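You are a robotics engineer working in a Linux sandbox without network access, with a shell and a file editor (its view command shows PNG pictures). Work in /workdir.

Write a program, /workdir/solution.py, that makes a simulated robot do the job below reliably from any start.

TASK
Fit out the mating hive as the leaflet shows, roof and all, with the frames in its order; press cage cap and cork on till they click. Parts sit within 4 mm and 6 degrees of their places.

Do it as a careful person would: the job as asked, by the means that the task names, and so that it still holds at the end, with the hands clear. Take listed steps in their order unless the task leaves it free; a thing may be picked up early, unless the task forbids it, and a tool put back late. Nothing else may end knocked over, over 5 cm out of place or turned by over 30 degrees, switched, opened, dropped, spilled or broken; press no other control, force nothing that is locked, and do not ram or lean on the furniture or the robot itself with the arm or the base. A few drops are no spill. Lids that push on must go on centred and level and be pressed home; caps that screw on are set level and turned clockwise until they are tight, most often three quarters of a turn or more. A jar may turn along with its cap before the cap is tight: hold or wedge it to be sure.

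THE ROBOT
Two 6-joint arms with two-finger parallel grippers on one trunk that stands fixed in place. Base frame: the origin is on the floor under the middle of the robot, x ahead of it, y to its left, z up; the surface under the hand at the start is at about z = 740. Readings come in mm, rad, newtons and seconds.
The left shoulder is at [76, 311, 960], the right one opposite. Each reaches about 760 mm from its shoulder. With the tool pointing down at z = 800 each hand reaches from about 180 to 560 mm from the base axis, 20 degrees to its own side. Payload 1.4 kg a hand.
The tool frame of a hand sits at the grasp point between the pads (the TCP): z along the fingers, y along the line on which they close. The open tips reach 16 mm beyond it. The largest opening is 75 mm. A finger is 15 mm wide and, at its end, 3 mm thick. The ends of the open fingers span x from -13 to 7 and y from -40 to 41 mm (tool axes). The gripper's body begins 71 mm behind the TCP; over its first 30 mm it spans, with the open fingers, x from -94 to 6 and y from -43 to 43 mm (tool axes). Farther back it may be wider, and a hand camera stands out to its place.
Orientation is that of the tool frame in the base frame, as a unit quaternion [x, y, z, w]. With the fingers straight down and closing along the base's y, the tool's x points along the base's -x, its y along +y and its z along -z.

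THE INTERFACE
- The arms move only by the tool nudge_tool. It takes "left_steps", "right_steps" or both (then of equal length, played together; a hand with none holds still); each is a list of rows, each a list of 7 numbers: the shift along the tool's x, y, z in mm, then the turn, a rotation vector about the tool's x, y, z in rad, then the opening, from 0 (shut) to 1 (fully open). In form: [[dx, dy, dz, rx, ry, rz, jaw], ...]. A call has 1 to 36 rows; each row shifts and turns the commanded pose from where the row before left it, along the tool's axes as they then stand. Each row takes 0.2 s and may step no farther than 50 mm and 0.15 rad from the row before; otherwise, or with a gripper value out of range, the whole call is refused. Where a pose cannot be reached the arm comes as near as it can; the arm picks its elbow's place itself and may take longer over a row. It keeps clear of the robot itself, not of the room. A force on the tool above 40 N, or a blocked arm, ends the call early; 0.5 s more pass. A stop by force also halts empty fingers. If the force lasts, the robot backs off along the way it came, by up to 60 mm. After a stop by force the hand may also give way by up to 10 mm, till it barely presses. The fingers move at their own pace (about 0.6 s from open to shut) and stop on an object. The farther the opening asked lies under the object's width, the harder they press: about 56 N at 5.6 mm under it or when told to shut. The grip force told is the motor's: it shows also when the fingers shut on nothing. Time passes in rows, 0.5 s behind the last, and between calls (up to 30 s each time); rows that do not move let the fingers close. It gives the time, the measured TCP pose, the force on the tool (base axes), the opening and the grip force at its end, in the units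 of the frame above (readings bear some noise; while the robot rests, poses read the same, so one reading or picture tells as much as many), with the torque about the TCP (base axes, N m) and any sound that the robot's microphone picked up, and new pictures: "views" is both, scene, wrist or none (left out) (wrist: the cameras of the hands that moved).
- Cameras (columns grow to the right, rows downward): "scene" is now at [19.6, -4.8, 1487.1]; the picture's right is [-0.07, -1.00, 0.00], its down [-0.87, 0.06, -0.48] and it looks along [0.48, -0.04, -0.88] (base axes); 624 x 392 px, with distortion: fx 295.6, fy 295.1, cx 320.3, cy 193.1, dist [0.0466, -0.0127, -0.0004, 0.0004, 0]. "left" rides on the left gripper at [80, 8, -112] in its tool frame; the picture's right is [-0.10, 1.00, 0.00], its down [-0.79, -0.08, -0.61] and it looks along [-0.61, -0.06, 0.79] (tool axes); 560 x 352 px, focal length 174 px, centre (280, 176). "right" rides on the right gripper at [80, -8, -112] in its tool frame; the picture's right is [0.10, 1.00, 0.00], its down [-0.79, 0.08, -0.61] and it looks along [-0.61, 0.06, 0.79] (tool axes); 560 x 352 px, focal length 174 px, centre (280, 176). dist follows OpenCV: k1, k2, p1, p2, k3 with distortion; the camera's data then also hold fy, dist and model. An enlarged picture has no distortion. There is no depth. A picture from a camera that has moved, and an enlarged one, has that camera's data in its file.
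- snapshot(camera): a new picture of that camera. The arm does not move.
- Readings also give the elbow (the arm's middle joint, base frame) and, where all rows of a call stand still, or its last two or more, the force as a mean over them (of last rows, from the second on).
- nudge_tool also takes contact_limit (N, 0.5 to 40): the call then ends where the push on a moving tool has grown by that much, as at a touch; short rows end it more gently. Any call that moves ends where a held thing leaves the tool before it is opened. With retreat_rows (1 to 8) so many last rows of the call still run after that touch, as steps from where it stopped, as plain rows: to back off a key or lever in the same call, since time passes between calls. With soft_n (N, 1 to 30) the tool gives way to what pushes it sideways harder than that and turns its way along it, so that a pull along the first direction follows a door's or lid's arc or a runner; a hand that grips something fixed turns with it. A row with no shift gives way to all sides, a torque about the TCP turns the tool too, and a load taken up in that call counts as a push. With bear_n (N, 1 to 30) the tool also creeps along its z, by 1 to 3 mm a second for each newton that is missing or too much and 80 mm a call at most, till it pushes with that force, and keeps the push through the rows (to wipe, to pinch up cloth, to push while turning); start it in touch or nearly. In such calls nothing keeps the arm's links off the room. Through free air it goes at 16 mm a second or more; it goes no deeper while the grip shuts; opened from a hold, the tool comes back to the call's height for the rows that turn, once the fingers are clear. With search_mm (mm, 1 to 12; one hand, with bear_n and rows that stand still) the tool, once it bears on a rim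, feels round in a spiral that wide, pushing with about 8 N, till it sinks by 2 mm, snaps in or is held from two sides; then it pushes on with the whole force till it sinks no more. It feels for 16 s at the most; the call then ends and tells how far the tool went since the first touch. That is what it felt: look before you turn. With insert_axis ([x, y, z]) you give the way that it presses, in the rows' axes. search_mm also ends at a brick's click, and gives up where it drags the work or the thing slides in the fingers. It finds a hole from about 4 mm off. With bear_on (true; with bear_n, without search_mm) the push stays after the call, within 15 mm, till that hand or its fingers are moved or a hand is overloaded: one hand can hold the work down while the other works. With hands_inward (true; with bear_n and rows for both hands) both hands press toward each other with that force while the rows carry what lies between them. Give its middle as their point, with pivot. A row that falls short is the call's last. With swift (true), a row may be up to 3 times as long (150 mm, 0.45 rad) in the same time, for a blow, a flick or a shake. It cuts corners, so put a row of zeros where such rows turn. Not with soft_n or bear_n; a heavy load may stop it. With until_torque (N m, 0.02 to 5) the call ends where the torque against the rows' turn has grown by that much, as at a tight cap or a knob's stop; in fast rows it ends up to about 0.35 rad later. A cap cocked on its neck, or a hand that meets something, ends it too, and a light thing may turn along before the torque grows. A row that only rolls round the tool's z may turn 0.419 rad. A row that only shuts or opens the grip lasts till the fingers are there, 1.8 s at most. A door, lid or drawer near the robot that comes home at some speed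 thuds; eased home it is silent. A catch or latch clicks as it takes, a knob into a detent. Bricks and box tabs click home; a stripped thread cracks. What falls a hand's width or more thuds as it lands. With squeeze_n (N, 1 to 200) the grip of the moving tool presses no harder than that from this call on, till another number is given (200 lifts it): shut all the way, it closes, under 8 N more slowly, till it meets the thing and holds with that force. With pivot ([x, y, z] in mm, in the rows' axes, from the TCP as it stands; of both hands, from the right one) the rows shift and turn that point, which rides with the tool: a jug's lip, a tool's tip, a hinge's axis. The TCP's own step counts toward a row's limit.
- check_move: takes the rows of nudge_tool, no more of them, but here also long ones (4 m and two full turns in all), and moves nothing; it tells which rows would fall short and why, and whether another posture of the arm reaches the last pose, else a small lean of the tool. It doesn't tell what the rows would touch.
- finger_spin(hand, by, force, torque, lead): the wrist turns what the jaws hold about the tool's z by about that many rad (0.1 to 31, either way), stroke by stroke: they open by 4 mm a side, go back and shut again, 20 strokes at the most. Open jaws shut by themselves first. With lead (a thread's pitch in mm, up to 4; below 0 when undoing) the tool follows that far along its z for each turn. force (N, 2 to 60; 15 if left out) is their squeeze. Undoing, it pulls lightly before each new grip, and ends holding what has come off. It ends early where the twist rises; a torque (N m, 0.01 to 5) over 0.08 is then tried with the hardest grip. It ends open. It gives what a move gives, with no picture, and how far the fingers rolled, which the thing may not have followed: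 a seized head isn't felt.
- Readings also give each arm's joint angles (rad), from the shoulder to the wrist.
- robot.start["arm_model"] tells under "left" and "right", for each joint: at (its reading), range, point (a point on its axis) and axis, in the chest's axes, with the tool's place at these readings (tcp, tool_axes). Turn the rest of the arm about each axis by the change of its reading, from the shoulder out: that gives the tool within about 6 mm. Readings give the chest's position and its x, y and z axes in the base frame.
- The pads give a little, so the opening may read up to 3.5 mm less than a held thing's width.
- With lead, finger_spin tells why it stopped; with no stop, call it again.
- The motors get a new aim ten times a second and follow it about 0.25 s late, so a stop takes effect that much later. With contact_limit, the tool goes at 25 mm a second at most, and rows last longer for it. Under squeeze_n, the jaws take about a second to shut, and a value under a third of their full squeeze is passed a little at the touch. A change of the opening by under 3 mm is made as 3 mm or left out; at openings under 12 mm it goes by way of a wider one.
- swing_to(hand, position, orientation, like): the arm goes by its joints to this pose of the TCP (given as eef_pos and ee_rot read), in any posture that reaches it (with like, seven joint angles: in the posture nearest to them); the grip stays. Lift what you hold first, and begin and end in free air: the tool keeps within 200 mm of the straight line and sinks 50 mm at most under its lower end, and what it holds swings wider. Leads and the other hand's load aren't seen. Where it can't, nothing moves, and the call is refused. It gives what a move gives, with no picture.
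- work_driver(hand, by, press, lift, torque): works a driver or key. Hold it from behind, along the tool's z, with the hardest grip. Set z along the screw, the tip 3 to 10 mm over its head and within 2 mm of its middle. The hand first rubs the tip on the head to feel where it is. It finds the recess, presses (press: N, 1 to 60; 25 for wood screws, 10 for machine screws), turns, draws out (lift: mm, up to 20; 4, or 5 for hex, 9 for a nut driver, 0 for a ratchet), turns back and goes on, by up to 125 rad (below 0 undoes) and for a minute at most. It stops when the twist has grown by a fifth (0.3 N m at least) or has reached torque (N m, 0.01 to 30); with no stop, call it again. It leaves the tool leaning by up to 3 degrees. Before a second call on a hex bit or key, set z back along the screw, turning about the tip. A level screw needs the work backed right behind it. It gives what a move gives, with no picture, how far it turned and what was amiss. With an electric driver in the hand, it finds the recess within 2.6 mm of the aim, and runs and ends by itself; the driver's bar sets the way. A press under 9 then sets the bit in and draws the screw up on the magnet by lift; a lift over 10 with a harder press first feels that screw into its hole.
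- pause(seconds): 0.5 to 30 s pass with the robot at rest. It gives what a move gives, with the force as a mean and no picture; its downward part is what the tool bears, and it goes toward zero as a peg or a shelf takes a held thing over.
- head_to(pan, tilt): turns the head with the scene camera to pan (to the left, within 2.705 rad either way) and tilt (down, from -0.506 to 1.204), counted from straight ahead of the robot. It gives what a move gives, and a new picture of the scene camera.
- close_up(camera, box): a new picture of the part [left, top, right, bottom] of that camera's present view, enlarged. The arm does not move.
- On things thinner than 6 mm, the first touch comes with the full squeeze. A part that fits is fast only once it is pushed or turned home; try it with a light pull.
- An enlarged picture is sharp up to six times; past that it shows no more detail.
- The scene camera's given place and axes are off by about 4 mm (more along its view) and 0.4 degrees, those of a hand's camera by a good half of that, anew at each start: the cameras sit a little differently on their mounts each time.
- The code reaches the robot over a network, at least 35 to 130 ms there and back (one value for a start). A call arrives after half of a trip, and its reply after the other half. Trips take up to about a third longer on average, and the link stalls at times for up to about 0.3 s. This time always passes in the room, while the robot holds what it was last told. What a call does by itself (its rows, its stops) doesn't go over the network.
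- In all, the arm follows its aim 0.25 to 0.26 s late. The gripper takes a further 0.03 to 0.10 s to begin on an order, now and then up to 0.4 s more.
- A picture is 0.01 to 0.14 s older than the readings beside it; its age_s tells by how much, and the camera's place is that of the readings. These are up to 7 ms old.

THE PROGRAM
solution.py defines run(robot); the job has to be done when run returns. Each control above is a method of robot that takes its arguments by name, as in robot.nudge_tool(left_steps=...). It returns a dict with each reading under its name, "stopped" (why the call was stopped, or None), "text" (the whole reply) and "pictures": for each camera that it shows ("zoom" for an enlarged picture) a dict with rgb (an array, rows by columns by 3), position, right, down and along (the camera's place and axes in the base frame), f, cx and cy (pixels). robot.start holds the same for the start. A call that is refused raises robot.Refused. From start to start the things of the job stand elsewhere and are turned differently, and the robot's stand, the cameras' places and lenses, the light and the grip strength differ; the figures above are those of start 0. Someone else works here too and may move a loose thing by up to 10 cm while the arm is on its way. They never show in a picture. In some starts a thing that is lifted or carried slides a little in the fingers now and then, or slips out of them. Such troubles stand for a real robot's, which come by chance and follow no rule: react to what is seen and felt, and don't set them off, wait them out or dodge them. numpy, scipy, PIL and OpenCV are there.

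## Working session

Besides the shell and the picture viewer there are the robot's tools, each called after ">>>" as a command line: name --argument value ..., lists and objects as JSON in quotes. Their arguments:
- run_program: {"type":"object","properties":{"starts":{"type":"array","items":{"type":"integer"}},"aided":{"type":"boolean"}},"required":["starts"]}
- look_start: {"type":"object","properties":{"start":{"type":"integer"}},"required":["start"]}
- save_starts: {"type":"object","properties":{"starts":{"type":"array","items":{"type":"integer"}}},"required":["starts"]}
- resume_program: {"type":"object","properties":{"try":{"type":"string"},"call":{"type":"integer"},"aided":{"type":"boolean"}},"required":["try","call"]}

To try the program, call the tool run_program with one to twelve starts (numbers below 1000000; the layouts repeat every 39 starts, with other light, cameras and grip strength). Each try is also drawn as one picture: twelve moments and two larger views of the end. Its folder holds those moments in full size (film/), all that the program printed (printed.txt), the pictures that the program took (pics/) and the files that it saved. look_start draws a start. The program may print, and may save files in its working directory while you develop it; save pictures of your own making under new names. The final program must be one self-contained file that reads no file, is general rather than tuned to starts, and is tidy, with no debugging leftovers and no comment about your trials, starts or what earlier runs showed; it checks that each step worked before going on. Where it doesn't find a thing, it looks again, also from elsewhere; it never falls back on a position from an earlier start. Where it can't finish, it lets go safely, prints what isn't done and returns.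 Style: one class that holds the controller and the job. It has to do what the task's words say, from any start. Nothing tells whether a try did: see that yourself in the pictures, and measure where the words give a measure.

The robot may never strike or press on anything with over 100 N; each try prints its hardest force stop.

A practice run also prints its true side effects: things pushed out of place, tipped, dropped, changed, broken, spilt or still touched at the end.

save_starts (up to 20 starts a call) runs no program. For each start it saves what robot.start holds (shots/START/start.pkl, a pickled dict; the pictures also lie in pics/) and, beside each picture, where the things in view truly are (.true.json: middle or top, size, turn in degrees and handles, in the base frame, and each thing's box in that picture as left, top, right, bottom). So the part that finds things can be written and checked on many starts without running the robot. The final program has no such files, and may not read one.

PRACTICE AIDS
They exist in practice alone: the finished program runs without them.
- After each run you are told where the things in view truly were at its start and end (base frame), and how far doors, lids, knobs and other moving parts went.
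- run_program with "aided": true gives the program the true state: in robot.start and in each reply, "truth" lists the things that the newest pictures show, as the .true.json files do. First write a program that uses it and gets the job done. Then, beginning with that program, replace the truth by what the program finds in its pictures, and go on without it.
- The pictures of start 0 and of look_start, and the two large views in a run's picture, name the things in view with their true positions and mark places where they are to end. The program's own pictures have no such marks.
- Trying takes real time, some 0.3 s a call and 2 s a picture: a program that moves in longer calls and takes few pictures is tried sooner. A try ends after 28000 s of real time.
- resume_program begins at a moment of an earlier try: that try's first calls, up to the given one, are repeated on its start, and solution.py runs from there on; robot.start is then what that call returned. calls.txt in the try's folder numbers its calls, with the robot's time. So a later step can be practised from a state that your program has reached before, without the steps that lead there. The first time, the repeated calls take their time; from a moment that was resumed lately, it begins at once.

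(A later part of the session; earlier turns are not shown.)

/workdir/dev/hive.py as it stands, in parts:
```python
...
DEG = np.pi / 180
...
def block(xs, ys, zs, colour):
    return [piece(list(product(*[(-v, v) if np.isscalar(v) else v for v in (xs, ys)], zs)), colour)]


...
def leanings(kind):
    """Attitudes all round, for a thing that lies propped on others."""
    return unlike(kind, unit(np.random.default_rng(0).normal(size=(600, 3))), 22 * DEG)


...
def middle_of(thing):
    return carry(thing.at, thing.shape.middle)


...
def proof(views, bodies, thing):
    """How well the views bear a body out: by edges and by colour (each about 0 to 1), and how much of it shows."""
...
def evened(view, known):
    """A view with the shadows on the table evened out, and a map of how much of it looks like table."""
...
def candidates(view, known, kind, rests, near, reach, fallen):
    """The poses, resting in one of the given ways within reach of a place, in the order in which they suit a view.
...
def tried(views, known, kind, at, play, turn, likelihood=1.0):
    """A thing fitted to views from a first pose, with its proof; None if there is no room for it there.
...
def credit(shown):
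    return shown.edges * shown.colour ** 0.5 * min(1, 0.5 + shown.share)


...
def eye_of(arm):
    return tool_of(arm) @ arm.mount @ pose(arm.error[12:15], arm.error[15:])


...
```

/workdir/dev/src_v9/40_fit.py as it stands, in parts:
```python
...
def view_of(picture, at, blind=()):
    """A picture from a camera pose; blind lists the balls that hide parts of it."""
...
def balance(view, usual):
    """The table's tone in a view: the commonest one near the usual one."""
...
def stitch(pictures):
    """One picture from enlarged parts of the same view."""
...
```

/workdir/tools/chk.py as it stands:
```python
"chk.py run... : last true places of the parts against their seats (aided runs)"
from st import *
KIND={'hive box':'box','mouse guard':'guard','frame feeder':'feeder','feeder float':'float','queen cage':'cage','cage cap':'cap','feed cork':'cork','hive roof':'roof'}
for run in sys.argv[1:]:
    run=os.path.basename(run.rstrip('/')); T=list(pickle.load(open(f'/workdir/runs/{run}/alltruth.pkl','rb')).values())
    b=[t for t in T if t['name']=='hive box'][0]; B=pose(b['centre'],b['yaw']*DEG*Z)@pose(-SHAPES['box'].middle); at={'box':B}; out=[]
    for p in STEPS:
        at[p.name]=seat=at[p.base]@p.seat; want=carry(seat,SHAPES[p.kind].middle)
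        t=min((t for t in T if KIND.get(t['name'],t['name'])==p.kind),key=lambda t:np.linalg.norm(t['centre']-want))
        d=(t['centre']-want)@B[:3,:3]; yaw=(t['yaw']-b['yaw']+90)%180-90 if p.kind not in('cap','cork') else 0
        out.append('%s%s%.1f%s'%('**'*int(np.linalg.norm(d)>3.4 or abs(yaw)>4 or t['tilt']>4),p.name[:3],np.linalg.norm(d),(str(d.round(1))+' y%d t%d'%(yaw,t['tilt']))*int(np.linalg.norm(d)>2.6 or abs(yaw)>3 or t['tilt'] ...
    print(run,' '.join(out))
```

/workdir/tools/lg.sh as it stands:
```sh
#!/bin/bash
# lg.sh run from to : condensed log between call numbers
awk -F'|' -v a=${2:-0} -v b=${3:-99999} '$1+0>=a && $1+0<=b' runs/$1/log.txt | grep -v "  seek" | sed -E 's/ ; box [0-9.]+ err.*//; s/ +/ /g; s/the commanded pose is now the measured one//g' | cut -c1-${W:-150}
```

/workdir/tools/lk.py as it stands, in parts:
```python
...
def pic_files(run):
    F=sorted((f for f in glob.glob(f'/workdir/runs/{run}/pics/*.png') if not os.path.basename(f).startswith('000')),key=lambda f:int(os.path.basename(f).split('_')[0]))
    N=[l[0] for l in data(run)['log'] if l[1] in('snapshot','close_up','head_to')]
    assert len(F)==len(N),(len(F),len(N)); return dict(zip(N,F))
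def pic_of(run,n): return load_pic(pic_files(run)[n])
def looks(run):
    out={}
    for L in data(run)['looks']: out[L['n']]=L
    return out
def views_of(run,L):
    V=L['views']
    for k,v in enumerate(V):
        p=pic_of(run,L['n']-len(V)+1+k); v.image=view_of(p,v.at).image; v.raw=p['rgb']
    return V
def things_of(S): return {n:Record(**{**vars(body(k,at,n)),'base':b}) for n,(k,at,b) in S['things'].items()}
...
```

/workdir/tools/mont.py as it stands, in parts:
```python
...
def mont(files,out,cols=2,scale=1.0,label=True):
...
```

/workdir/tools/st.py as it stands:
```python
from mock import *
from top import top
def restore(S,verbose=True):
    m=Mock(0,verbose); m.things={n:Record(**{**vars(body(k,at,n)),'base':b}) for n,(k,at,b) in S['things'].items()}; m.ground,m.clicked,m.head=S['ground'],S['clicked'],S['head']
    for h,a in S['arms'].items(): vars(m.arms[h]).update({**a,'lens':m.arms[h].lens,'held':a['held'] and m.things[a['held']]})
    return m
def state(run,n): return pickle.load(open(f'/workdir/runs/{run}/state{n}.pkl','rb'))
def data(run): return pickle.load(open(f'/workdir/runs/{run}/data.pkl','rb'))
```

>>> run_program --starts '[121,122,133,126,123,124,132,118]' --aided true

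```text
start 121: the program ran to its end; ended at 1457 s after 974 calls; force stops 0; side effects: none; picture: runs/034_start121/film.png
truly, at the start (base frame, mm): hive box middle [609.0, -92.0, 807.0], turned 59.0 degrees; landing board middle [694.0, 152.0, 753.0], turned -119.0 degrees; mouse guard middle [770.0, 388.0, 745.0], turned 135.0 degrees; foundation frame middle [437.0, 326.0, 797.0], turned -87.0 degrees; brood frame middle [441.0, 246.0, 797.0], turned -87.0 degrees; brood frame middle [435.0, 366.0, 797.0], turned -87.0 degrees; honey frame middle [439.0, 286.0, 797.0], turned -87.0 degrees; frame feeder middle [393.0, 58.0, 787.0], turned -166.0 degrees; feeder float middle [564.0, 154.0, 782.0], turned 167.0 degrees; crown board middle [437.0, -410.0, 755.0], turned -96.0 degrees; queen cage middle [626.0, 450.0, 776.0], turned 6.0 degrees; hive roof middle [709.0, -425.0, 773.0], turned 17.0 degrees; cage cap middle [409.0, -150.0, 746.0], turned -90.0 degrees; feed cork middle [407.0, -84.0, 752.0], turned -44.0 degrees; frame rack middle [440.0, 276.0, 787.0], turned -87.0 degrees
truly, at the end (base frame, mm): hive box middle [451.0, -66.0, 807.0], turned -131.0 degrees; landing board middle [393.0, -17.0, 759.0], turned -131.0 degrees; mouse guard middle [384.0, -8.0, 794.0], turned -131.0 degrees; brood frame middle [460.0, -62.0, 824.0], turned -131.0 degrees; frame feeder middle [406.0, -124.0, 824.0], turned -131.0 degrees; crown board middle [454.0, -69.0, 890.0], turned -131.0 degrees; queen cage middle [443.0, -24.0, 861.0], turned -131.0 degrees; hive roof middle [456.0, -69.0, 900.0], turned 49.0 degrees; feed cork middle [434.0, -150.0, 885.0], turned 86.0 degrees
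Trouble: the cork is gone.
The hive is fitted out.

start 122: the program ran to its end; ended at 2167 s after 1170 calls; force stops 0; side effects: none; picture: runs/034_start122/film.png
truly, at the start (base frame, mm): hive box middle [577.0, -67.0, 807.0], turned 95.0 degrees; landing board middle [680.0, 192.0, 753.0], turned 66.0 degrees; mouse guard middle [541.0, 258.0, 745.0], turned 106.0 degrees; foundation frame middle [408.0, 303.0, 797.0], turned -87.0 degrees; brood frame middle [412.0, 223.0, 797.0], turned -87.0 degrees; brood frame middle [406.0, 343.0, 797.0], turned -87.0 degrees; honey frame middle [410.0, 263.0, 797.0], turned -87.0 degrees; frame feeder middle [403.0, -87.0, 787.0], turned 178.0 degrees; feeder float middle [338.0, 42.0, 782.0], turned 4.0 degrees; crown board middle [450.0, -450.0, 755.0], turned -66.0 degrees; queen cage middle [575.0, 355.0, 776.0], turned 96.0 degrees; hive roof middle [701.0, -433.0, 773.0], turned -98.0 degrees; cage cap middle [506.0, -274.0, 746.0], turned 159.0 degrees; feed cork middle [332.0, -210.0, 752.0], turned 82.0 degrees; frame rack middle [410.0, 253.0, 787.0], turned -87.0 degrees
truly, at the end (base frame, mm): hive box middle [450.0, -72.0, 807.0], turned -131.0 degrees; landing board middle [392.0, -23.0, 759.0], turned -131.0 degrees; mouse guard middle [383.0, -13.0, 794.0], turned -131.0 degrees; brood frame middle [460.0, -67.0, 824.0], turned -131.0 degrees; frame feeder middle [406.0, -131.0, 824.0], turned -131.0 degrees; crown board middle [454.0, -75.0, 890.0], turned -131.0 degrees; queen cage middle [443.0, -29.0, 861.0], turned 49.0 degrees; hive roof middle [788.0, -544.0, 773.0], turned -70.0 degrees; cage cap middle [443.0, -29.0, 896.0], turned 177.0 degrees; feed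 cork middle [434.0, -156.0, 885.0], turned 122.0 degrees
Trouble: no hand can bring the roof to its place.
Trouble: no hand can bring the roof to its place.
Trouble: no hand can bring the roof to its place.
Trouble: no hand can bring the roof to its place.
Trouble: no hand can bring the roof to its place.
Trouble: no hand can bring the roof to its place.
Trouble: no hand can bring the roof to its place.
Trouble: no hand can bring the roof to its place.
Not fitted: roof.

start 133: the program ran to its end; ended at 2005 s after 1267 calls; force stops 0; side effects: none; picture: runs/034_start133/film.png
truly, at the start (base frame, mm): hive box middle [568.0, -132.0, 807.0], turned -93.0 degrees; landing board middle [761.0, 62.0, 753.0], turned 104.0 degrees; mouse guard middle [651.0, 102.0, 745.0], turned -51.0 degrees; foundation frame middle [516.0, 203.0, 797.0], turned -89.0 degrees; brood frame middle [517.0, 123.0, 797.0], turned -89.0 degrees; brood frame middle [515.0, 243.0, 797.0], turned -89.0 degrees; honey frame middle [517.0, 163.0, 797.0], turned -89.0 degrees; frame feeder middle [518.0, 68.0, 797.0], turned -89.0 degrees; feeder float middle [421.0, -74.0, 782.0], turned -20.0 degrees; crown board middle [477.0, -472.0, 755.0], turned -94.0 degrees; queen cage middle [733.0, -81.0, 776.0], turned -25.0 degrees; hive roof middle [686.0, -485.0, 773.0], turned -85.0 degrees; cage cap middle [497.0, -314.0, 746.0], turned -39.0 degrees; feed cork middle [437.0, -300.0, 752.0], turned -146.0 degrees; frame rack middle [517.0, 153.0, 787.0], turned -89.0 degrees
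truly, at the end (base frame, mm): hive box middle [496.0, -144.0, 807.0], turned -119.0 degrees; landing board middle [429.0, -107.0, 759.0], turned -120.0 degrees; mouse guard middle [418.0, -100.0, 794.0], turned -119.0 degrees; brood frame middle [522.0, -107.0, 824.0], turned -120.0 degrees; frame feeder middle [465.0, -210.0, 824.0], turned -119.0 degrees; crown board middle [499.0, -147.0, 890.0], turned -119.0 degrees; queen cage middle [733.0, -81.0, 776.0], turned -25.0 degrees; hive roof middle [686.0, -485.0, 773.0], turned -85.0 degrees; cage cap middle [695.0, -275.0, 746.0], turned -87.0 degrees; feed cork middle [437.0, -300.0, 752.0], turned -146.0 degrees
Trouble: no hand can bring the cage to its place.
Trouble: no hand can bring the cage to its place.
Trouble: no hand can bring the cage to its place.
Trouble: no hand can bring the cage to its place.
Trouble: no hand can bring the cage to its place.
Trouble: no hand can bring the cage to its place.
Trouble: no hand can bring the cage to its place.
Trouble: no hand can bring the cage to its place.
Not fitted: cage, cork, cap, roof.

start 126: the program ran to its end; ended at 2383 s after 1394 calls; force stops 1, the hardest at 40 N; side effects: none; picture: runs/034_start126/film.png
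truly, at the start (base frame, mm): hive box middle [409.0, 9.0, 807.0], turned -100.0 degrees; landing board middle [477.0, 230.0, 753.0], turned 93.0 degrees; mouse guard middle [516.0, 478.0, 760.0], turned -114.0 degrees; foundation frame middle [305.0, 433.0, 797.0], turned -86.0 degrees; brood frame middle [311.0, 353.0, 797.0], turned -86.0 degrees; brood frame middle [303.0, 473.0, 797.0], turned -86.0 degrees; honey frame middle [308.0, 393.0, 797.0], turned -86.0 degrees; frame feeder middle [315.0, 299.0, 797.0], turned -86.0 degrees; feeder float middle [236.0, 149.0, 782.0], turned 128.0 degrees; crown board middle [304.0, -292.0, 755.0], turned -88.0 degrees; queen cage middle [589.0, 183.0, 776.0], turned 51.0 degrees; hive roof middle [555.0, -331.0, 773.0], turned -7.0 degrees; cage cap middle [605.0, -154.0, 746.0], turned 107.0 degrees; feed cork middle [236.0, -18.0, 752.0], turned -166.0 degrees; frame rack middle [309.0, 383.0, 787.0], turned -86.0 degrees; parts block middle [461.0, 443.0, 752.0], turned -88.0 degrees
truly, at the end (base frame, mm): hive box middle [327.0, 73.0, 807.0], turned 86.0 degrees; mouse guard middle [516.0, 478.0, 760.0], turned -114.0 degrees; foundation frame middle [305.0, 433.0, 797.0], turned -86.0 degrees; brood frame middle [311.0, 353.0, 797.0], turned -86.0 degrees; brood frame middle [303.0, 473.0, 797.0], turned -86.0 degrees; honey frame middle [308.0, 393.0, 797.0], turned -86.0 degrees; frame feeder middle [473.0, 247.0, 787.0], turned 179.0 degrees; feeder float middle [374.0, 571.0, 782.0], turned -92.0 degrees; crown board middle [304.0, -292.0, 755.0], turned -88.0 degrees; queen cage middle [589.0, 183.0, 776.0], turned 51.0 degrees; hive roof middle [555.0, -331.0, 773.0], turned -7.0 degrees; cage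 cap middle [605.0, -154.0, 746.0], turned 107.0 degrees; feed cork middle [347.0, -455.0, 752.0], turned 111.0 degrees; frame rack middle [309.0, 383.0, 787.0], turned -86.0 degrees; parts block middle [461.0, 443.0, 752.0], turned -88.0 degrees
Trouble: no hand can bring the guard to its place.
Trouble: the landing board doesn't go in.
Trouble: the landing board doesn't go in.
Trouble: the landing board doesn't go in.
Trouble: the landing board doesn't go in.
Trouble: the left arm was stopped in row 2 (left hand): the force on the tool passed its limit at 40 N (the readings are from after the stop); the commanded pose is now the measured one.
Trouble: the landing board doesn't go in.
Trouble: the landing board isn't where it was.
Trouble: no hand can bring the landing board to its place.
Not fitted: landing board, guard, foundation frame, brood frame, second brood frame, honey frame, feeder, float, crown board, cage, cork, cap, roof.

start 123: the program ran to its end; ended at 2433 s after 1393 calls; force stops 0; side effects: none; picture: runs/034_start123/film.png
truly, at the start (base frame, mm): hive box middle [528.0, -114.0, 807.0], turned -92.0 degrees; landing board middle [691.0, 130.0, 753.0], turned 179.0 degrees; mouse guard middle [739.0, 1.0, 745.0], turned -24.0 degrees; foundation frame middle [506.0, 247.0, 797.0], turned -97.0 degrees; brood frame middle [497.0, 168.0, 797.0], turned -97.0 degrees; brood frame middle [511.0, 287.0, 797.0], turned -97.0 degrees; honey frame middle [501.0, 208.0, 797.0], turned -97.0 degrees; frame feeder middle [490.0, 113.0, 797.0], turned -97.0 degrees; feeder float middle [367.0, -66.0, 782.0], turned 10.0 degrees; crown board middle [436.0, -484.0, 755.0], turned -93.0 degrees; queen cage middle [364.0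, 136.0, 776.0], turned 154.0 degrees; hive roof middle [655.0, -423.0, 773.0], turned -85.0 degrees; feed cork middle [469.0, -290.0, 752.0], turned -133.0 degrees; frame rack middle [500.0, 198.0, 787.0], turned -97.0 degrees
truly, at the end (base frame, mm): hive box middle [472.0, -114.0, 807.0], turned -127.0 degrees; landing board middle [412.0, -68.0, 759.0], turned -127.0 degrees; mouse guard middle [401.0, -60.0, 794.0], turned -127.0 degrees; crown board middle [474.0, -117.0, 890.0], turned -127.0 degrees; queen cage middle [461.0, -72.0, 861.0], turned 53.0 degrees; hive roof middle [476.0, -116.0, 900.0], turned 53.0 degrees; cage cap middle [461.0, -72.0, 896.0], turned -1.0 degrees; feed cork middle [461.0, -199.0, 885.0], turned 28.0 degrees
Trouble: nothing is seen of the cap.
Trouble: nothing is seen of the cap.
Trouble: nothing is seen of the cap.
Trouble: nothing is seen of the cap.
The hive is fitted out.

start 124: the program ran to its end; ended at 1694 s after 1199 calls; force stops 0; side effects: none; picture: runs/034_start124/film.png
truly, at the start (base frame, mm): hive box middle [550.0, -111.0, 807.0], turned -16.0 degrees; landing board middle [669.0, 138.0, 753.0], turned -76.0 degrees; mouse guard middle [785.0, 297.0, 745.0], turned 144.0 degrees; foundation frame middle [442.0, 246.0, 797.0], turned -83.0 degrees; brood frame middle [452.0, 167.0, 797.0], turned -83.0 degrees; brood frame middle [437.0, 286.0, 797.0], turned -83.0 degrees; honey frame middle [447.0, 206.0, 797.0], turned -83.0 degrees; frame feeder middle [458.0, 112.0, 797.0], turned -83.0 degrees; feeder float middle [373.0, -12.0, 782.0], turned -3.0 degrees; crown board middle [387.0, -471.0, 755.0], turned -83.0 degrees; queen cage middle [657.0, 343.0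, 776.0], turned -131.0 degrees; hive roof middle [608.0, -424.0, 773.0], turned -92.0 degrees; cage cap middle [484.0, -289.0, 746.0], turned -12.0 degrees; feed cork middle [319.0, -197.0, 752.0], turned -21.0 degrees; frame rack middle [448.0, 196.0, 787.0], turned -83.0 degrees; parts block middle [600.0, 260.0, 752.0], turned -90.0 degrees
truly, at the end (base frame, mm): hive box middle [460.0, -91.0, 807.0], turned -135.0 degrees; landing board middle [407.0, -37.0, 759.0], turned -135.0 degrees; mouse guard middle [397.0, -28.0, 794.0], turned -135.0 degrees; brood frame middle [471.0, -89.0, 824.0], turned -135.0 degrees; crown board middle [461.0, -95.0, 890.0], turned -135.0 degrees; queen cage middle [454.0, -48.0, 861.0], turned -135.0 degrees; hive roof middle [462.0, -94.0, 900.0], turned 45.0 degrees
Trouble: the foundation frame doesn't go in.
The hive is fitted out.

start 132: the program ran to its end; ended at 1345 s after 884 calls; force stops 0; side effects: none; picture: runs/034_start132/film.png
truly, at the start (base frame, mm): hive box middle [365.0, -79.0, 807.0], turned -3.0 degrees; landing board middle [595.0, 25.0, 753.0], turned -17.0 degrees; mouse guard middle [750.0, 344.0, 745.0], turned 138.0 degrees; foundation frame middle [344.0, 383.0, 797.0], turned -68.0 degrees; brood frame middle [374.0, 309.0, 797.0], turned -68.0 degrees; brood frame middle [328.0, 420.0, 797.0], turned -68.0 degrees; honey frame middle [359.0, 346.0, 797.0], turned -68.0 degrees; frame feeder middle [435.0, 102.0, 787.0], turned -69.0 degrees; feeder float middle [287.0, 92.0, 782.0], turned 19.0 degrees; crown board middle [361.0, -324.0, 755.0], turned -93.0 degrees; queen cage middle [622.0, 133.0, 776.0], turned -140.0 degrees; hive roof middle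 [596.0, -360.0, 773.0], turned 2.0 degrees; feed cork middle [641.0, -77.0, 752.0], turned -154.0 degrees; frame rack middle [363.0, 337.0, 787.0], turned -68.0 degrees; parts block middle [550.0, 360.0, 752.0], turned -90.0 degrees
truly, at the end (base frame, mm): hive box middle [365.0, 15.0, 807.0], turned -6.0 degrees; landing board middle [359.0, -61.0, 759.0], turned -6.0 degrees; mouse guard middle [356.0, -74.0, 794.0], turned -6.0 degrees; crown board middle [365.0, 18.0, 890.0], turned -6.0 degrees; queen cage middle [334.0, -16.0, 861.0], turned 174.0 degrees; hive roof middle [365.0, 19.0, 900.0], turned -5.0 degrees; cage cap middle [334.0, -16.0, 896.0], turned 8.0 degrees; feed cork middle [443.0, 49.0, 885.0], turned -101.0 degrees; frame rack middle [363.0, 337.0, 787.0], turned -67.0 degrees
Trouble: the box isn't where it was.
The hive is fitted out.

start 118: the program ran to its end; ended at 651 s after 241 calls; force stops 0; side effects: none; picture: runs/034_start118/film.png
truly, at the start (base frame, mm): hive box middle [578.0, -44.0, 807.0], turned -88.0 degrees; foundation frame middle [537.0, 336.0, 797.0], turned -89.0 degrees; brood frame middle [538.0, 256.0, 797.0], turned -89.0 degrees; brood frame middle [536.0, 376.0, 797.0], turned -89.0 degrees; honey frame middle [537.0, 296.0, 797.0], turned -89.0 degrees; frame feeder middle [539.0, 201.0, 797.0], turned -89.0 degrees; feeder float middle [434.0, -20.0, 782.0], turned 6.0 degrees; crown board middle [479.0, -369.0, 755.0], turned -89.0 degrees; queen cage middle [796.0, 139.0, 776.0], turned 23.0 degrees; hive roof middle [708.0, -384.0, 773.0], turned -97.0 degrees; cage cap middle [380.0, 52.0, 746.0], turned 176.0 degrees; feed cork middle [442.0, -187.0, 752.0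], turned -63.0 degrees; frame rack middle [538.0, 286.0, 787.0], turned -89.0 degrees
truly, at the end (base frame, mm): hive box middle [536.0, -2.0, 807.0], turned -87.0 degrees; landing board middle [732.0, -75.0, 753.0], turned 92.0 degrees; mouse guard middle [734.0, 44.0, 745.0], turned 78.0 degrees; foundation frame middle [537.0, 336.0, 797.0], turned -89.0 degrees; brood frame middle [538.0, 256.0, 797.0], turned -89.0 degrees; brood frame middle [536.0, 376.0, 797.0], turned -89.0 degrees; honey frame middle [537.0, 296.0, 797.0], turned -89.0 degrees; frame feeder middle [539.0, 201.0, 797.0], turned -89.0 degrees; feeder float middle [509.0, -582.0, 782.0], turned 85.0 degrees; crown board middle [479.0, -369.0, 755.0], turned -89.0 degrees; queen cage middle [796.0, 139.0, 776.0], turned 23.0 degrees; hive roof middle [708.0, -384.0, 773.0], turned -97.0 degrees; cage cap middle [380.0, 52.0, 746.0], turned 176.0 degrees; feed cork middle [442.0, -187.0, 752.0], turned -63.0 degrees
Trouble: the right arm doesn't reach.
Trouble: the float can't be brought behind the landing board.
Trouble: the float can't be brought behind the landing board.
Trouble: the float can't be brought behind the landing board.
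Trouble: the float can't be brought behind the landing board.
Trouble: the float can't be brought behind the landing board.
Trouble: the float can't be brought behind the landing board.
Trouble: the float can't be brought behind the landing board.
Not fitted: landing board, guard, foundation frame, brood frame, second brood frame, honey frame, feeder, float, crown board, cage, cork, cap, roof.
```

```bash
cd /workdir; cat tools/ev.sh; for s in 121 122 133; do echo == $s; tools/ev.sh 034_start$s | cut -c1-2600; done; cd tools; python3 chk.py ../runs/034_start{121,122,123,124,132,133} | cut -c1-330
```

```text
#!/bin/bash
# main events only
awk -F'|' -v a=${2:-0} -v b=${3:-99999} '$1+0>=a && $1+0<=b' runs/$1/log.txt | grep -E "TROUBLE|RESULT|DRAG|SHOVE|shoved|STOP|  ! |Error|real|refind" | sed -E 's/ +/ /g; s/; the commanded pose is now the measured one//g' | cut -c1-${W:-130}
== 121
23|82 SHOVE landing board left [30 -10 0] [-4]
33|161 refind landing board 0.48 [0 0 0 0 0 0] err[1.4 -0.3 0]
33|161 shoved [34 -5 0] [-9]
33|161 SHOVE guard left rake [-20 -52 0] [61]
54|228 refind guard 0.46 [-11 -1 0 0 0 -8] err[5.2 2.3 1.2] tilt 60/60
67|246 shoved [-29 -52 0] [46]
67|246 STOP cork [550 460 740]
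71|259 refind cork 0.33 [0 0 0 0 0 0] err[1.2 -0.4 0]
76|262 refind cork 0.16 [0 0 0 0 0 0] err[2.3 -0.2 0]
76|262 TROUBLE the cork is gone
91|287 SHOVE guard left [13 -24 0] [41]
101|318 shoved [15 -24 0] [44]
101|318 STOP cork [410 -620 740]
130|371 STOP cap [450 -580 740]
155|410 STOP feeder [490 500 740]
184|461 DRAG box [-140 20 0 0 0 168]
204|511 DRAG box [-40 20 0 0 0 60]
261|621 RESULT landing board True [0.6 -0.8 0] [0 0 0.2]
261|621 STOP guard [385 473 744]
350|739 RESULT guard True [-0.6 -1 0] [0 0 0]
395|789 RESULT foundation frame True [-1.3 -0.6 0] [0 0 -0.2]
448|848 RESULT brood frame True [-0.3 1.1 0] [0 0 -0.3]
490|896 RESULT second brood frame True [-0.7 -0.3 0] [0 0 -0.2]
538|950 RESULT honey frame True [0.1 1.6 0] [0 0 0]
592|1012 RESULT feeder True [0.6 1.7 0] [0 0 0]
592|1012 STOP float [390 100 740]
596|1018 refind float 0.42 [0 0 0 0 0 0] err[1.2 2.6 0]
682|1124 RESULT float True [-0.8 -0.6 0] [0 0 0.1]
684|1129 RESULT foundation frame True [-0.9 -0.6 0] [0 0 -0.4]
685|1129 RESULT brood frame True [-0.4 1.1 0] [0 0 -0.4]
686|1129 RESULT second brood frame True [-1.1 -0.2 0] [0 0 -0.3]
687|1129 RESULT honey frame True [-0.1 2 0] [0 0 -0.1]
688|1129 RESULT feeder True [-1.2 -1.1 0] [0 0 -0.1]
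718|1164 RESULT crown board True [-1 0.2 0] [0 0 0.1]
718|1164 STOP cage [570 460 740]
786|1252 RESULT cage True [0.2 0.9 0] [0 0 -0.2]
839|1313 ! nudge_tool None ['heard: snap']
844|1317 RESULT cork True [0 0 0] [0 0 0]
881|1359 ! nudge_tool None ['heard: snap']
886|1363 RESULT cap True [0 0 0] [0 0 0]
888|1369 RESULT crown board True [-1.6 -0.5 0] [0 0 0.3]
971|1450 RESULT roof True [-1.7 1.6 0] [0 0 0.1]
973|1456 RESULT landing board True [0.8 -0.4 0] [0 0 0]
974|1456 RESULT guard True [-0.4 -0.3 0] [0 0 0.6]
974|1456 real 2280 cpu 339
== 122
19|54 STOP cage [430 440 740]
48|129 SHOVE guard left [10 -19 0] [-26]
57|157 shoved [1 -21 0] [-15]
57|157 SHOVE guard left [5 -23 0] [-31]
66|187 shoved [-3 -15 0] [-21]
66|187 SHOVE guard left rake [-3 85 0] [98]
88|234 refind guard 0.63 [-25 -14 0 0 0 -29] err[-0.7 -1.4 1.4] tilt 60/60
103|260 shoved [-12 43 0] [44]
103|260 DRAG rack [-20 -20 0 0 0 0]
121|314 SHOVE guard left [-15 37 0] [39]
130|340 shoved [-17 43 0] [28]
130|340 SHOVE guard left [6 -49 0] [45]
139|364 refind guard 0.46 [0 0 0 0 0 0] err[-13.5 -1.6 1.4] tilt 60/60
139|364 shoved [6 -48 0] [38]
139|364 STOP feeder [350 -300 740]
163|413 DRAG box [-120 -20 0 0 0 132]
184|464 DRAG box [-40 0 0 0 0 24]
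200|498 STOP float [370 460 740]
226|550 STOP landing board [530 400 740]
258|596 STOP landing board [530 400 740]
330|712 RESULT landing board True [0.7 -0.6 0] [0 0 0.3]
330|712 STOP guard [517 525 744]
409|822 RESULT guard True [-1.2 -0.3 0] [0 0 0.2]
462|883 RESULT foundation frame True [-1.3 1.4 0] [0 0 -0.1]
516|946 RESULT brood frame True [-0.1 1 0] [0 0 -0.3]
576|1016 RESULT second brood frame True [-1.1 -0.2 0] [0 0 -0.3]
630|1080 RESULT honey frame True [-0.1 1.4 0] [0 0 -0.1]
687|1148 RESULT feeder True [-0.2 0.9 0] [0 0 -0.3]
739|1215 RESULT float True [1.1 1.1 0] [0 0 -0.3]
741|1222 RESULT foundation frame True [-0.9 1.4 0] [0 0 -0.1]
742|1222 RESULT brood frame True [0 0.9 0] [0 0 -0.3]
743|1222 RESULT second brood frame True [-1.1 0 0] [0 0 -0.4]
744|1222 RESULT honey frame True [-0.1 1.3 0] [0 0 -0.3]
745|1222 RESULT feeder True [-1 1.1 0] [0 0 -0.2]
745|1222 STOP crown board [390 -440 740]
808|1310 RESULT crown board True [-1.6 0.7 0] [0 0 0.2]
851|1372 RESULT cage True [0 0.7 0] [0 0 2.1]
922|1464 ! nudge_tool None ['heard: snap']
926|1466 RESULT cork True [0 0 0] [0 0 0]
964|1515 ! nudge_tool None ['heard: snap']
969|1519 RESULT cap True [0 0 0] [0 0 0]
975|1531 RESULT crown board False [-3.5 -1.1 0] [0 0 0.3]
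1003|1560 RESULT crown board True [-0.6 0.4 0] [0 0 0.1]
1003|1560 SHOVE roof right [43 -8 0] [26]
1013|1609 shoved [59 -3 0] [19]
1013|1609 SHOVE roof right [-2 -52 0] [11]
1027|1632 refind roof 0.33 [0 0 0 0 0 0] err[-7.6 -0.8 0]
1027|1632 shoved [2 -43 0] [5]
1027|1632 SHOVE roof right [4 -63 0] [13]
1039|1653 refind roof 0.36 [0 0 0 0 0 0] err[-9.3 -4.9 0]
1039|1653 shoved [20 -65 0] [4]
1039|1653 TROUBLE no hand can bring the roof to its place
1054|1680 TROUBLE no hand can bring the roof to its place
1069|1723 TROUBLE no hand can bring the roof to its place
1090|1822 TROUBLE no hand can bring the roof to its place
1111|1928 TROUBLE no hand can bring the roof to its place
1129|2001 TROUBLE no hand can bring the roof to its place
1147|2052 TROUBLE no hand can bring the roof to its place
1165|2127 TROUBLE no hand can bring the roof to its place
1170|2167 real 3081 cpu 771
== 133
38|213 DRAG rack [-20 -20 0 0 0 0]
55|283 DRAG rack [-20 20 0 0 0 0]
70|331 DRAG rack [20 100 0 0 0 0]
89|383 STOP feeder [690 340 740]
118|445 STOP guard [721 440 744]
149|499 SHOVE landing board left rake [-51 32 0] [57]
191|578 shoved [-67 34 0] [34]
191|578 SHOVE landing board left rake [-69 -44 0] [19]
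215|625 refind landing board 0.51 [0 0 0 0 0 0] err[-5 -4.1 0]
230|648 shoved [-59 -48 0] [5]
230|648 SHOVE landing board right rake [-13 -11 0] [23]
257|693 refind landing board 0.37 [0 0 0 0 0 0] err[-3 -1.5 0]
273|717 shoved [-10 -14 0] [20]
273|717 STOP float [590 -320 740]
304|793 DRAG box [-60 0 0 0 0 -36]
322|828 DRAG box [-20 0 0 0 0 12]
337|851 STOP landing board [510 440 740]
368|907 DRAG rack [20 -100 0 0 0 0]
386|935 STOP landing board [490 380 740]
472|1058 RESULT landing board False [0.6 -4.5 0.1] [0 0 0.9]
492|1093 RESULT landing board True [0.6 0 0] [0 0 -0.1]
544|1165 RESULT guard True [0.2 -0.7 0] [0 0 0.1]
633|1252 RESULT foundation frame True [-0.1 0.9 0] [0 0 0]
693|1317 RESULT brood frame True [0.3 1.7 0] [0 0 -0.1]
862|1471 RESULT second brood frame True [-1.2 0.2 0] [0 0 -0.2]
869|1479 refind honey frame 0.26 [0 0 0 0 0 0] err[-1.3 -3.7 0]
923|1545 RESULT honey frame True [-0.8 1.3 0] [0 0 0.1]
1014|1641 RESULT feeder True [-0.3 1.5 0] [0 0 -0.2]
1080|1716 RESULT float True [-0.5 0.8 0] [0 0 0]
1082|1721 RESULT foundation frame True [0.3 0.4 0] [0 0 -0.1]
1083|1721 RESULT brood frame True [0.1 1.2 0] [0 0 -0.7]
1084|1721 RESULT second brood frame True [-2 -1.1 0] [0 0 -0.4]
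1085|1721 RESULT honey frame True [-0.6 1.5 0] [0 0 0.2]
1086|1721 RESULT feeder True [-0.8 1.2 0] [0 0 0]
1086|1721 STOP cap [690 -280 740]
1092|1759 refind cap 0.60 [0 0 0 0 0 0] err[-6.1 -5.2 0]
1096|1762 refind cap 0.55 [0 0 0 0 0 0] err[-6.1 -5.2 0]
1157|1832 RESULT crown board True [1.5 -0.1 0] [0 0 -0.2]
1157|1832 TROUBLE no hand can bring the cage to its place
1172|1853 TROUBLE no hand can bring the cage to its place
1187|1888 TROUBLE no hand can bring the cage to its place
1202|1908 TROUBLE no hand can bring the cage to its place
1217|1928 TROUBLE no hand can bring the cage to its place
1232|1949 TROUBLE no hand can bring the cage to its place
1247|1970 TROUBLE no hand can bring the cage to its place
1262|1992 TROUBLE no hand can bring the cage to its place
1267|2004 real 3267 cpu 777
034_start121 lan1.1 gua1.0 fou1.2 bro1.8 sec0.7 hon2.4 fee1.1 flo1.2 cro0.6 cag1.4 cor0.9 cap1.4 roo1.7
034_start122 lan1.1 gua0.8 fou1.2 bro0.9 sec1.2 hon1.2 fee1.4 flo2.2 cro0.8 cag0.1 cor0.6 cap0.5 **roo589.9[ 134.5  560.3 -126.5] y61 t0
034_start123 lan0.9 gua0.7 fou1.2 bro1.2 sec0.6 hon0.7 fee1.5 flo2.5 cro1.7 cag1.0 cor0.8 cap1.2 roo1.0
034_start124 lan0.9 gua0.6 fou1.3 bro0.8 sec1.9 hon1.6 fee1.9 flo1.2 cro2.4 cag2.0 cor2.0 cap2.1 roo1.3
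034_start132 lan2.0 gua0.6 fou1.0 bro2.3 sec1.5 hon0.6 fee0.6 flo1.8 cro1.6 cag0.6 cor0.9 cap0.8 roo0.8
034_start133 lan0.3 gua0.8 fou1.1 bro1.0 sec2.1 hon1.3 fee1.6 flo2.5 cro1.3 **cag267.7[-142.2  210.2  -85. ] y-86 t0 **cor161.8[  91.   -18.7 -132.5] y0 t0 **cap312.9[  45.9  271.1 -149.5] y0 t0 **roo406.7[ 206.1  327.  -126.5] y34 t0
```

```bash
cd /workdir; for s in 126 118; do echo == $s; tools/ev.sh 034_start$s | cut -c1-130 | head -60; done; echo; grep -h "seek" runs/034_start126/log.txt | grep guard | cut -c1-150 | head -12; grep -h -A1000 SHOVE runs/03[0-4]*/log.txt | grep -E "SHOVE|shoved" | paste - - | grep -v bearing | grep -E "SHOVE.*shoved" | sed -E 's/[0-9]+\|[0-9]+ +//g; s/SHOVE //; s/shoved/>/; s/\t//; s/ +/ /g' | sort | grep -E "roof|landing|crown"
```

```text
== 126
26|128 STOP landing board [550 320 740]
48|204 DRAG box [100 -80 0 0 0 -36]
67|250 STOP float [370 580 740]
96|309 DRAG box [-160 180 0 0 0 132]
114|362 STOP landing board [530 300 740]
186|496 RESULT landing board True [-1.3 0 0] [0 0 0]
186|496 TROUBLE no hand can bring the guard to its place
207|584 DRAG box [20 -20 0 0 0 24]
231|651 RESULT landing board False [-1.7 -5.6 0.1] [0 -0.1 -2.6]
256|688 RESULT landing board True [0.2 0 0] [0 0 -0.1]
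256|688 STOP cork [350 -460 740]
260|708 refind cork 0.21 [0 0 0 0 0 0] err[1 5.9 0]
281|740 DRAG box [-20 -40 0 0 0 -12]
301|793 RESULT landing board False [-1.7 -5.7 0.1] [0 0 -1.8]
323|819 RESULT landing board True [-0.2 -1.7 0] [0 0 0]
323|819 DRAG box [20 -20 0 0 0 24]
343|872 RESULT landing board False [-1.9 -8.1 0.2] [0 -0.1 -3]
363|905 RESULT landing board True [1.4 0 0] [0 0 -0.3]
363|905 DRAG box [0 -80 0 0 0 168]
389|976 RESULT landing board False [2.7 -15.4 0.3] [0 0.1 4.2]
395|982 refind landing board 0.25 [0 0 0 0 0 0] rel[0.9 0.8 0.9] tilt 3/1 TRUE[1.3 -95.9 5.5] y4
498|1110 RESULT landing board True [0.2 0 0] [0 0 -0.1]
498|1110 DRAG box [0 60 0 0 0 -12]
524|1171 RESULT landing board False [1 -7.1 0.1] [0 0.1 2.7]
524|1171 STOP feeder [470 260 740]
573|1238 RESULT landing board True [-0.3 0 0] [0 0 0]
573|1238 DRAG box [60 0 0 0 0 36]
597|1294 RESULT landing board False [0.6 -8.2 0.2] [0 0 1.8]
601|1297 refind landing board 0.12 [0 0 0 0 0 0] rel[-0.6 -1 -0.1] tilt 2/1 TRUE[0.1 -88 6.5] y2
606|1302 refind landing board 0.14 [0 0 0 0 0 0] rel[-0.8 -1.2 -0.1] tilt 2/1 TRUE[0.1 -88 6.5] y2
624|1324 RESULT landing board True [-0.6 0 0] [0 0 -1.3]
624|1324 DRAG box [40 20 0 0 0 12]
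646|1378 RESULT landing board True [0.8 -2.4 0] [0 0 -0.1]
646|1378 DRAG box [-140 60 0 0 0 -144]
668|1443 RESULT landing board False [0.2 -20.3 0.4] [0 -0.1 -5]
674|1448 refind landing board 0.00 [0 0 0 0 0 0] rel[0.5 0.5 0.9] tilt 3/1 TRUE[-3 -99.8 5.5] y-6
771|1581 TROUBLE the landing board doesn't go in
783|1591 refind cork 0.60 [1 16 0 0 0 -2] err[1.8 7.1 0]
876|1718 TROUBLE the landing board doesn't go in
986|1857 TROUBLE the landing board doesn't go in
1091|1994 TROUBLE the landing board doesn't go in
1174|2091 ! nudge_tool stopped in row 2 (left hand): the force on the tool passed its limit at 40 N (the readings are from after t
1175|2092 TROUBLE the left arm was stopped in row 2 (left hand): the force on the tool passed its limit at 40 N (the readings are 
1294|2250 TROUBLE the landing board doesn't go in
1373|2354 RESULT landing board False [-2.2 -9.5 0.2] [0 0 -0.4]
1378|2367 refind landing board 0.00 [0 0 0 0 0 0] rel[-1.2 -1.5 -0.1] tilt 2/1 TRUE[-0.1 -88.7 6.5] y0
1382|2370 refind landing board 0.52 [62 92 0 0 0 -175] rel[94.2 -57.1 -0.1] tilt 2/1 TRUE[-0.1 -88.7 6.5] y0
1382|2370 TROUBLE the landing board isn't where it was
1394|2382 TROUBLE no hand can bring the landing board to its place
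1394|2382 real 3463 cpu 686
== 118
38|237 DRAG box [-20 40 0 0 0 12]
56|302 STOP float [470 500 740]
84|378 DRAG box [-40 0 0 0 0 -12]
102|423 SHOVE landing board right rake [-28 -45 0] [-58]
102|423 STOP float [390 200 740]
131|471 shoved [0 0 0] [0]
131|471 SHOVE landing board right rake [-28 -45 0] [-58]
131|471 STOP float [510 -580 740]
161|532 shoved [0 0 0] [0]
161|532 SHOVE landing board right rake [-28 -45 0] [-58]
176|561 TROUBLE the right arm doesn't reach
199|584 SHOVE landing board right rake [-28 -45 0] [-58]
199|584 TROUBLE the float can't be brought behind the landing board
206|584 SHOVE landing board right rake [-28 -45 0] [-58]
206|584 TROUBLE the float can't be brought behind the landing board
213|584 SHOVE landing board right rake [-28 -45 0] [-58]
213|584 TROUBLE the float can't be brought behind the landing board
220|584 SHOVE landing board right rake [-28 -45 0] [-58]
220|584 TROUBLE the float can't be brought behind the landing board
227|584 SHOVE landing board right rake [-28 -45 0] [-58]
227|584 TROUBLE the float can't be brought behind the landing board
234|584 SHOVE landing board right rake [-28 -45 0] [-58]
234|584 TROUBLE the float can't be brought behind the landing board
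241|584 SHOVE landing board right rake [-28 -45 0] [-58]
241|584 TROUBLE the float can't be brought behind the landing board
241|584 real 2112 cpu 681

9|9   seek cap 0.60 err[-0.4 10.4 0] ; cage 0.57 err[-1.1 11.2 0.5] ; landing b 0.54 err[-2.4 10.6 0] ; ?cork 0.50 err[-0.7 7.5 0] ; ?float 0.49 err[-
13|40   seek float 0.53 err[-2.8 8.4 0] ; ?cork 0.47 err[-0.7 7.5 0] ; ?guard 0.18 err[-214 -1099.1 -13.7] tilt 29/60
18|70   seek ?cork 0.46 err[-0.7 7.6 0] ; ?guard 0.24 err[-213.9 -1099.2 -13.7] tilt 29/60
22|93   seek guard 0.48 err[-21.6 13.7 35.1] tilt 29/156 ; ?cork 0.41 err[-0.6 7.6 0]
198|512   seek ?guard 0.36 err[-9 -13.3 32.9] tilt 29/164
201|525   seek ?guard 0.24 err[142.3 -154.2 36.8] tilt 29/90
204|551   seek ?guard 0.53 err[-14.6 16.4 21] tilt 29/42
207|584   seek guard 0.61 err[-12 18.7 13.4] tilt 29/156
landing board left [1 10 0] [-5]> [2 5 0] [-3]
landing board left [12 8 0] [-15]> [8 13 0] [-8]
landing board left [22 -8 0] [-25]> [26 -2 0] [-18]
landing board left [5 10 0] [16]> [0 3 0] [1]
landing board left [6 -17 0] [15]> [2 -17 0] [8]
landing board left [6 11 0] [-17]> [11 16 0] [-10]
roof right [-17 -56 0] [20]> [-14 -44 0] [14]
roof right [-24 -54 0] [11]> [-12 -56 0] [4]
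roof right [-42 -62 0] [15]> [-17 -30 0] [2]
roof right [0 24 0] [-13]> [5 28 0] [-9]
roof right [11 87 0] [-17]> [18 95 0] [-12]
roof right [16 -51 0] [19]> [14 -53 0] [14]
roof right [58 -1 0] [26]> [66 5 0] [20]
```

```bash
cd /workdir; W=170 tools/lg.sh 034_start118 161 177 | tail -14; cd tools; export OMP_NUM_THREADS=1; cat > /tmp/t4.py <<'EOF'
import sys; sys.path[:0]=['/workdir/tools']
from lk import *
run='034_start126'
print([n for n in sorted(pic_files(run)) if n<24 or 195<n<209])
ims=[]
for n in (21,22,206,207):
    if n in pic_files(run): ims.append(cv2.resize(pic_of(run,n)['rgb'][...,::-1],(560,352)))
mont(ims,'/tmp/m.png',2)
EOF
python3 /tmp/t4.py
```

```text
161|532 look r [-1.8 0.1 0] 0.66 float 0.55 err[-1.3 -1.1 0]
161|532 shoved [0 0 0] [0]
161|532 SHOVE landing board right rake [-28 -45 0] [-58]
161|532 PINCH float right cost 27.1 open [37 37] tool [-1 2 88] z [2 1 -10] at [509 -581 782]
163|546 look r [-0.2 0.4 -0.2] 0.71 float 0.73 err[0.4 -0.7 0]
165|548 look r [-0.2 -2.6 1.1] 0.73 float 0.72 err[1.9 -0.7 0]
167|550 settle 1.8>1.3/2
170|553 settle 2.6>0.9/2
174|558 settle 1.9>1.6/2
175|560 opening 10.4
176|561 TROUBLE the right arm doesn't reach
[3, 4, 5, 6, 7, 8, 9, 11, 12, 13, 16, 17, 18, 21, 22, 196, 197, 198, 200, 201, 203, 204, 206, 207]
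```

View /tmp/m.png

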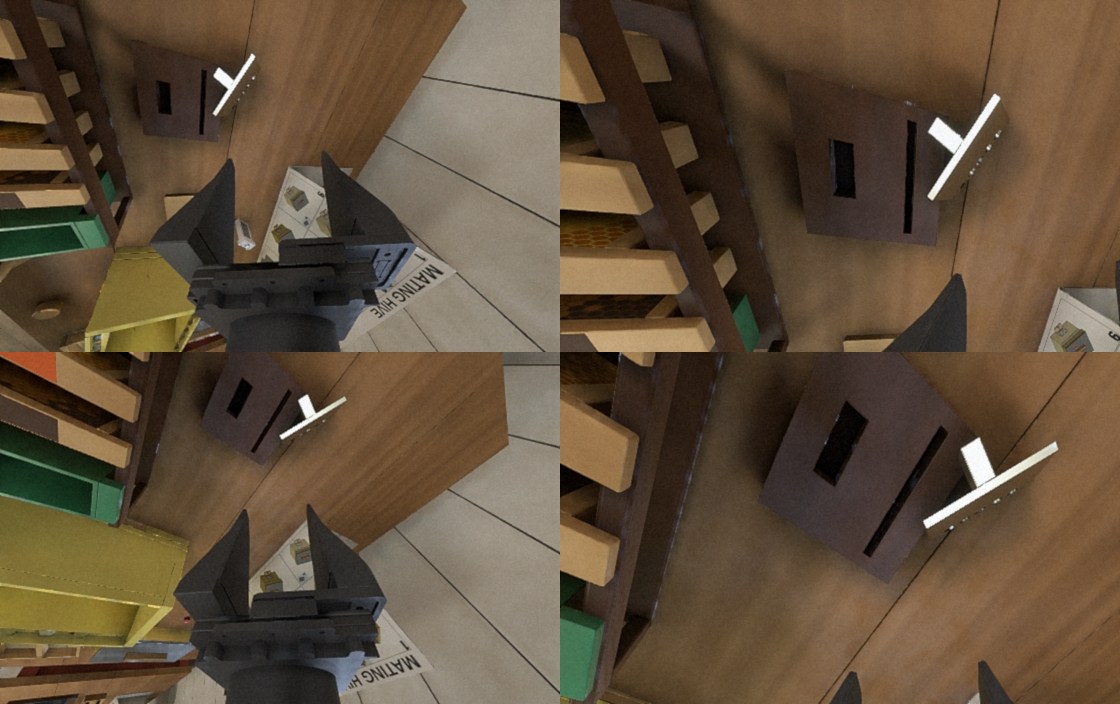

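```bash
cd /workdir/tools; export OMP_NUM_THREADS=1; cat > g9.py <<'EOF'
from lk import *
def views_at(run,tiles,wide,zoom):
    L=looks(run)[wide]; S=L['post']; H=S['head']
    sharp=view_of(stitch([pic_of(run,n) for n in tiles]),H.at,H.blind); sharp.table=H.table
    w=views_of(run,L)[0]; arm=Record(**S['arms'][L['hand']])
    z=view_of(pic_of(run,zoom),eye_of(arm),w.blind); z.table=balance(z,arm.table)
    return [sharp,w,z],[t for t in things_of(S).values() if t.kind!='guard']
CASES=[('034_start126',range(4,10),21,22),('034_start126',range(4,10),206,207),('032_start87',None,20,21)]
def case(k):
    run,tiles,w,z=CASES[k]; P=sorted(pic_files(run))
    tiles=P[1:7] if k!=1 else [n for n in P if 186<n<196][-6:] or P[1:7]
    return views_at(run,tiles,w,z)
if __name__=='__main__':
  for k in map(int,sys.argv[1:]):
    V,known=case(k); block=[t for t in known if t.kind=='parts block'][0]; t=time.time()
    EV=[evened(v,known) for v in V]; out=[]
    for i,v in enumerate(EV):
        for rank,at in zip(range(16),candidates(v,known,'guard',leanings('guard'),block.at[:2,3],(170,170),True)):
            th=tried(EV,known,'guard',at,in_the_air,10*DEG,.85)
            if th: out.append((credit(th.proof),i,rank,np.arccos(th.at[2,2])/DEG,middle_of(th)-middle_of(block)-[55,35,8],th))
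    print('case',k,'%.0fs'%(time.time()-t))
    for c,i,r,tilt,e,th in sorted(out,key=lambda o:-o[0])[:7]: print('  %.2f view %d rank %d tilt %.0f'%(c,i,r,tilt),e.round(),'e%.2f c%.2f s%.2f'%(th.proof.edges,th.proof.colour,th.proof.share))
    pickle.dump([o[:5]+(o[5].at,) for o in out],open('/tmp/g9_%d.pkl'%k,'wb'))
EOF
(python3 g9.py 0 > /tmp/a.txt &); python3 g9.py 1 2; cat /tmp/a.txt; grep -n "def tone_of" -A6 ../src/40_fit.py; grep -n "^def outline" -A34 ../src/40_fit.py
```

```text
case 1 57s
  0.50 view 1 rank 11 tilt 19 [-7.  4.  4.] e0.54 c0.88 s1.00
  0.45 view 2 rank 8 tilt 156 [-20.   1.  38.] e0.49 c0.85 s1.00
  0.45 view 2 rank 0 tilt 147 [-20.   2.  40.] e0.48 c0.89 s1.00
  0.45 view 0 rank 5 tilt 147 [-20.   1.  41.] e0.47 c0.89 s1.00
  0.43 view 2 rank 3 tilt 160 [-10.   5.  14.] e0.48 c0.81 s0.87
  0.42 view 1 rank 4 tilt 158 [-19.   1.  35.] e0.46 c0.84 s1.00
  0.39 view 1 rank 0 tilt 155 [-8.  5. 15.] e0.43 c0.83 s0.95
case 2 44s
  0.38 view 0 rank 7 tilt 151 [ 13. -12.  15.] e0.41 c0.86 s0.97
  0.35 view 0 rank 3 tilt 29 [-20. -21.  28.] e0.37 c0.86 s1.00
  0.34 view 0 rank 8 tilt 149 [  5. -10.  22.] e0.38 c0.80 s0.95
  0.32 view 0 rank 13 tilt 70 [-8. 12. 20.] e0.36 c0.82 s0.99
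  0.32 view 0 rank 1 tilt 158 [-17.   3.  36.] e0.35 c0.84 s1.00
  0.32 view 0 rank 9 tilt 66 [-19. -12.  21.] e0.37 c0.74 s0.99
  0.31 view 0 rank 0 tilt 158 [-2. 17. 13.] e0.34 c0.82 s0.92
case 0 60s
  0.42 view 2 rank 0 tilt 13 [-10.   6.   8.] e0.46 c0.83 s1.00
  0.41 view 1 rank 5 tilt 13 [-10.   7.   8.] e0.45 c0.83 s1.00
  0.41 view 1 rank 7 tilt 161 [-17.   5.  34.] e0.44 c0.85 s1.00
  0.40 view 2 rank 3 tilt 14 [-15.   2.  18.] e0.44 c0.83 s1.00
  0.40 view 0 rank 2 tilt 159 [-18.   3.  34.] e0.43 c0.86 s1.00
  0.40 view 1 rank 0 tilt 15 [-13.   3.  14.] e0.44 c0.84 s1.00
  0.38 view 1 rank 2 tilt 162 [-14.   8.  33.] e0.42 c0.81 s1.00
14:def tone_of(paint, normal):
15-    return PAINT_TONES[paint] + (1 - normal[..., 2:].clip(0)) * SIDE_SHADE
16-
17-
18-def camera_pose(picture):
19-    return frame_of(picture["position"], np.array(picture["down"]), np.array(picture["along"]))
20-
97:def outline(view, bodies, wanted, points_each=220):
98-    """Points on those edges of the wanted bodies that should show, with what lies to both sides of each."""
99-    eye, points, tangents, owners = view.at[:3, 3], [], [], []
100-    for number, thing in enumerate(bodies):
101-        if not among(thing, wanted):
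102-            continue
103-        edges = thing.shape.edges
104-        facing = np.einsum("ek,efk->ef", carry(inverse(thing.at), eye) - edges[:, 0], edges[:, 2:]) > 0
105-        sharp = (edges[:, 2] * edges[:, 3]).sum(1) < 0.7
106-        ends = carry(thing.at, edges[(facing.sum(1) == 1) | (facing.all(1) & sharp), :2])
107-        lengths = np.linalg.norm(np.diff(project(view, ends)[0], axis=1)[:, 0], axis=1).clip(0, 900)
108-        step = np.clip(lengths.sum() / points_each / 2, 2.5, 14)
109-        marks, bounds = np.arange(step / 2, lengths.sum(), step), np.cumsum(lengths)
110-        edge = np.searchsorted(bounds, marks)
111-        tangent = ends[edge, 1] - ends[edge, 0]
112-        points.append(ends[edge, 1] - tangent * ((bounds[edge] - marks) / lengths[edge])[:, None])
113-        tangents.append(tangent)
114-        owners.append(np.full(len(edge), number))
115-    keep = in_sight(view, np.concatenate(points)) & ~in_the_dark(np.concatenate(points), bodies)
116-    points, tangents, owners = (np.concatenate(rows)[keep] for rows in (points, tangents, owners))
117-    across = unit(np.cross(points - eye, tangents))
118-    rays = unit(np.r_[points - 0.06 * across, points + 0.06 * across] - eye)
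119-    far, who, paint, normal = (v.reshape(2, len(points), *v.shape[1:]) for v in cast(eye, rays, bodies))
120-    keep = ((np.abs(far.min(0) - np.linalg.norm(points - eye, axis=1)) < 1) & (who == owners).any(0)
121-            & (((normal[0] * normal[1]).sum(1) < 0.85) | (paint[0] != paint[1]) | (np.abs(far[0] - far[1]) > 2)))
122-    points, across = points[keep], across[keep]
123-    pixels, depth = project(view, points)
124-    flat = across @ view.at[:3, :2]
125-    push = across * (view.f / depth / np.linalg.norm(flat, axis=1))[:, None]
126-    return Record(points=points, tangents=unit(tangents[keep]), owner=owners[keep], pixels=pixels, across=unit(flat),
127-                  scale=view.f / depth, slopes=np.c_[push, np.cross(points, push)], paint=paint[:, keep],
128-                  normal=normal[:, keep], outward=np.diff(1.0 * (who != owners), axis=0)[0, keep])
129-
130-
131-def edge_weight(marks, before, after, strength):
```

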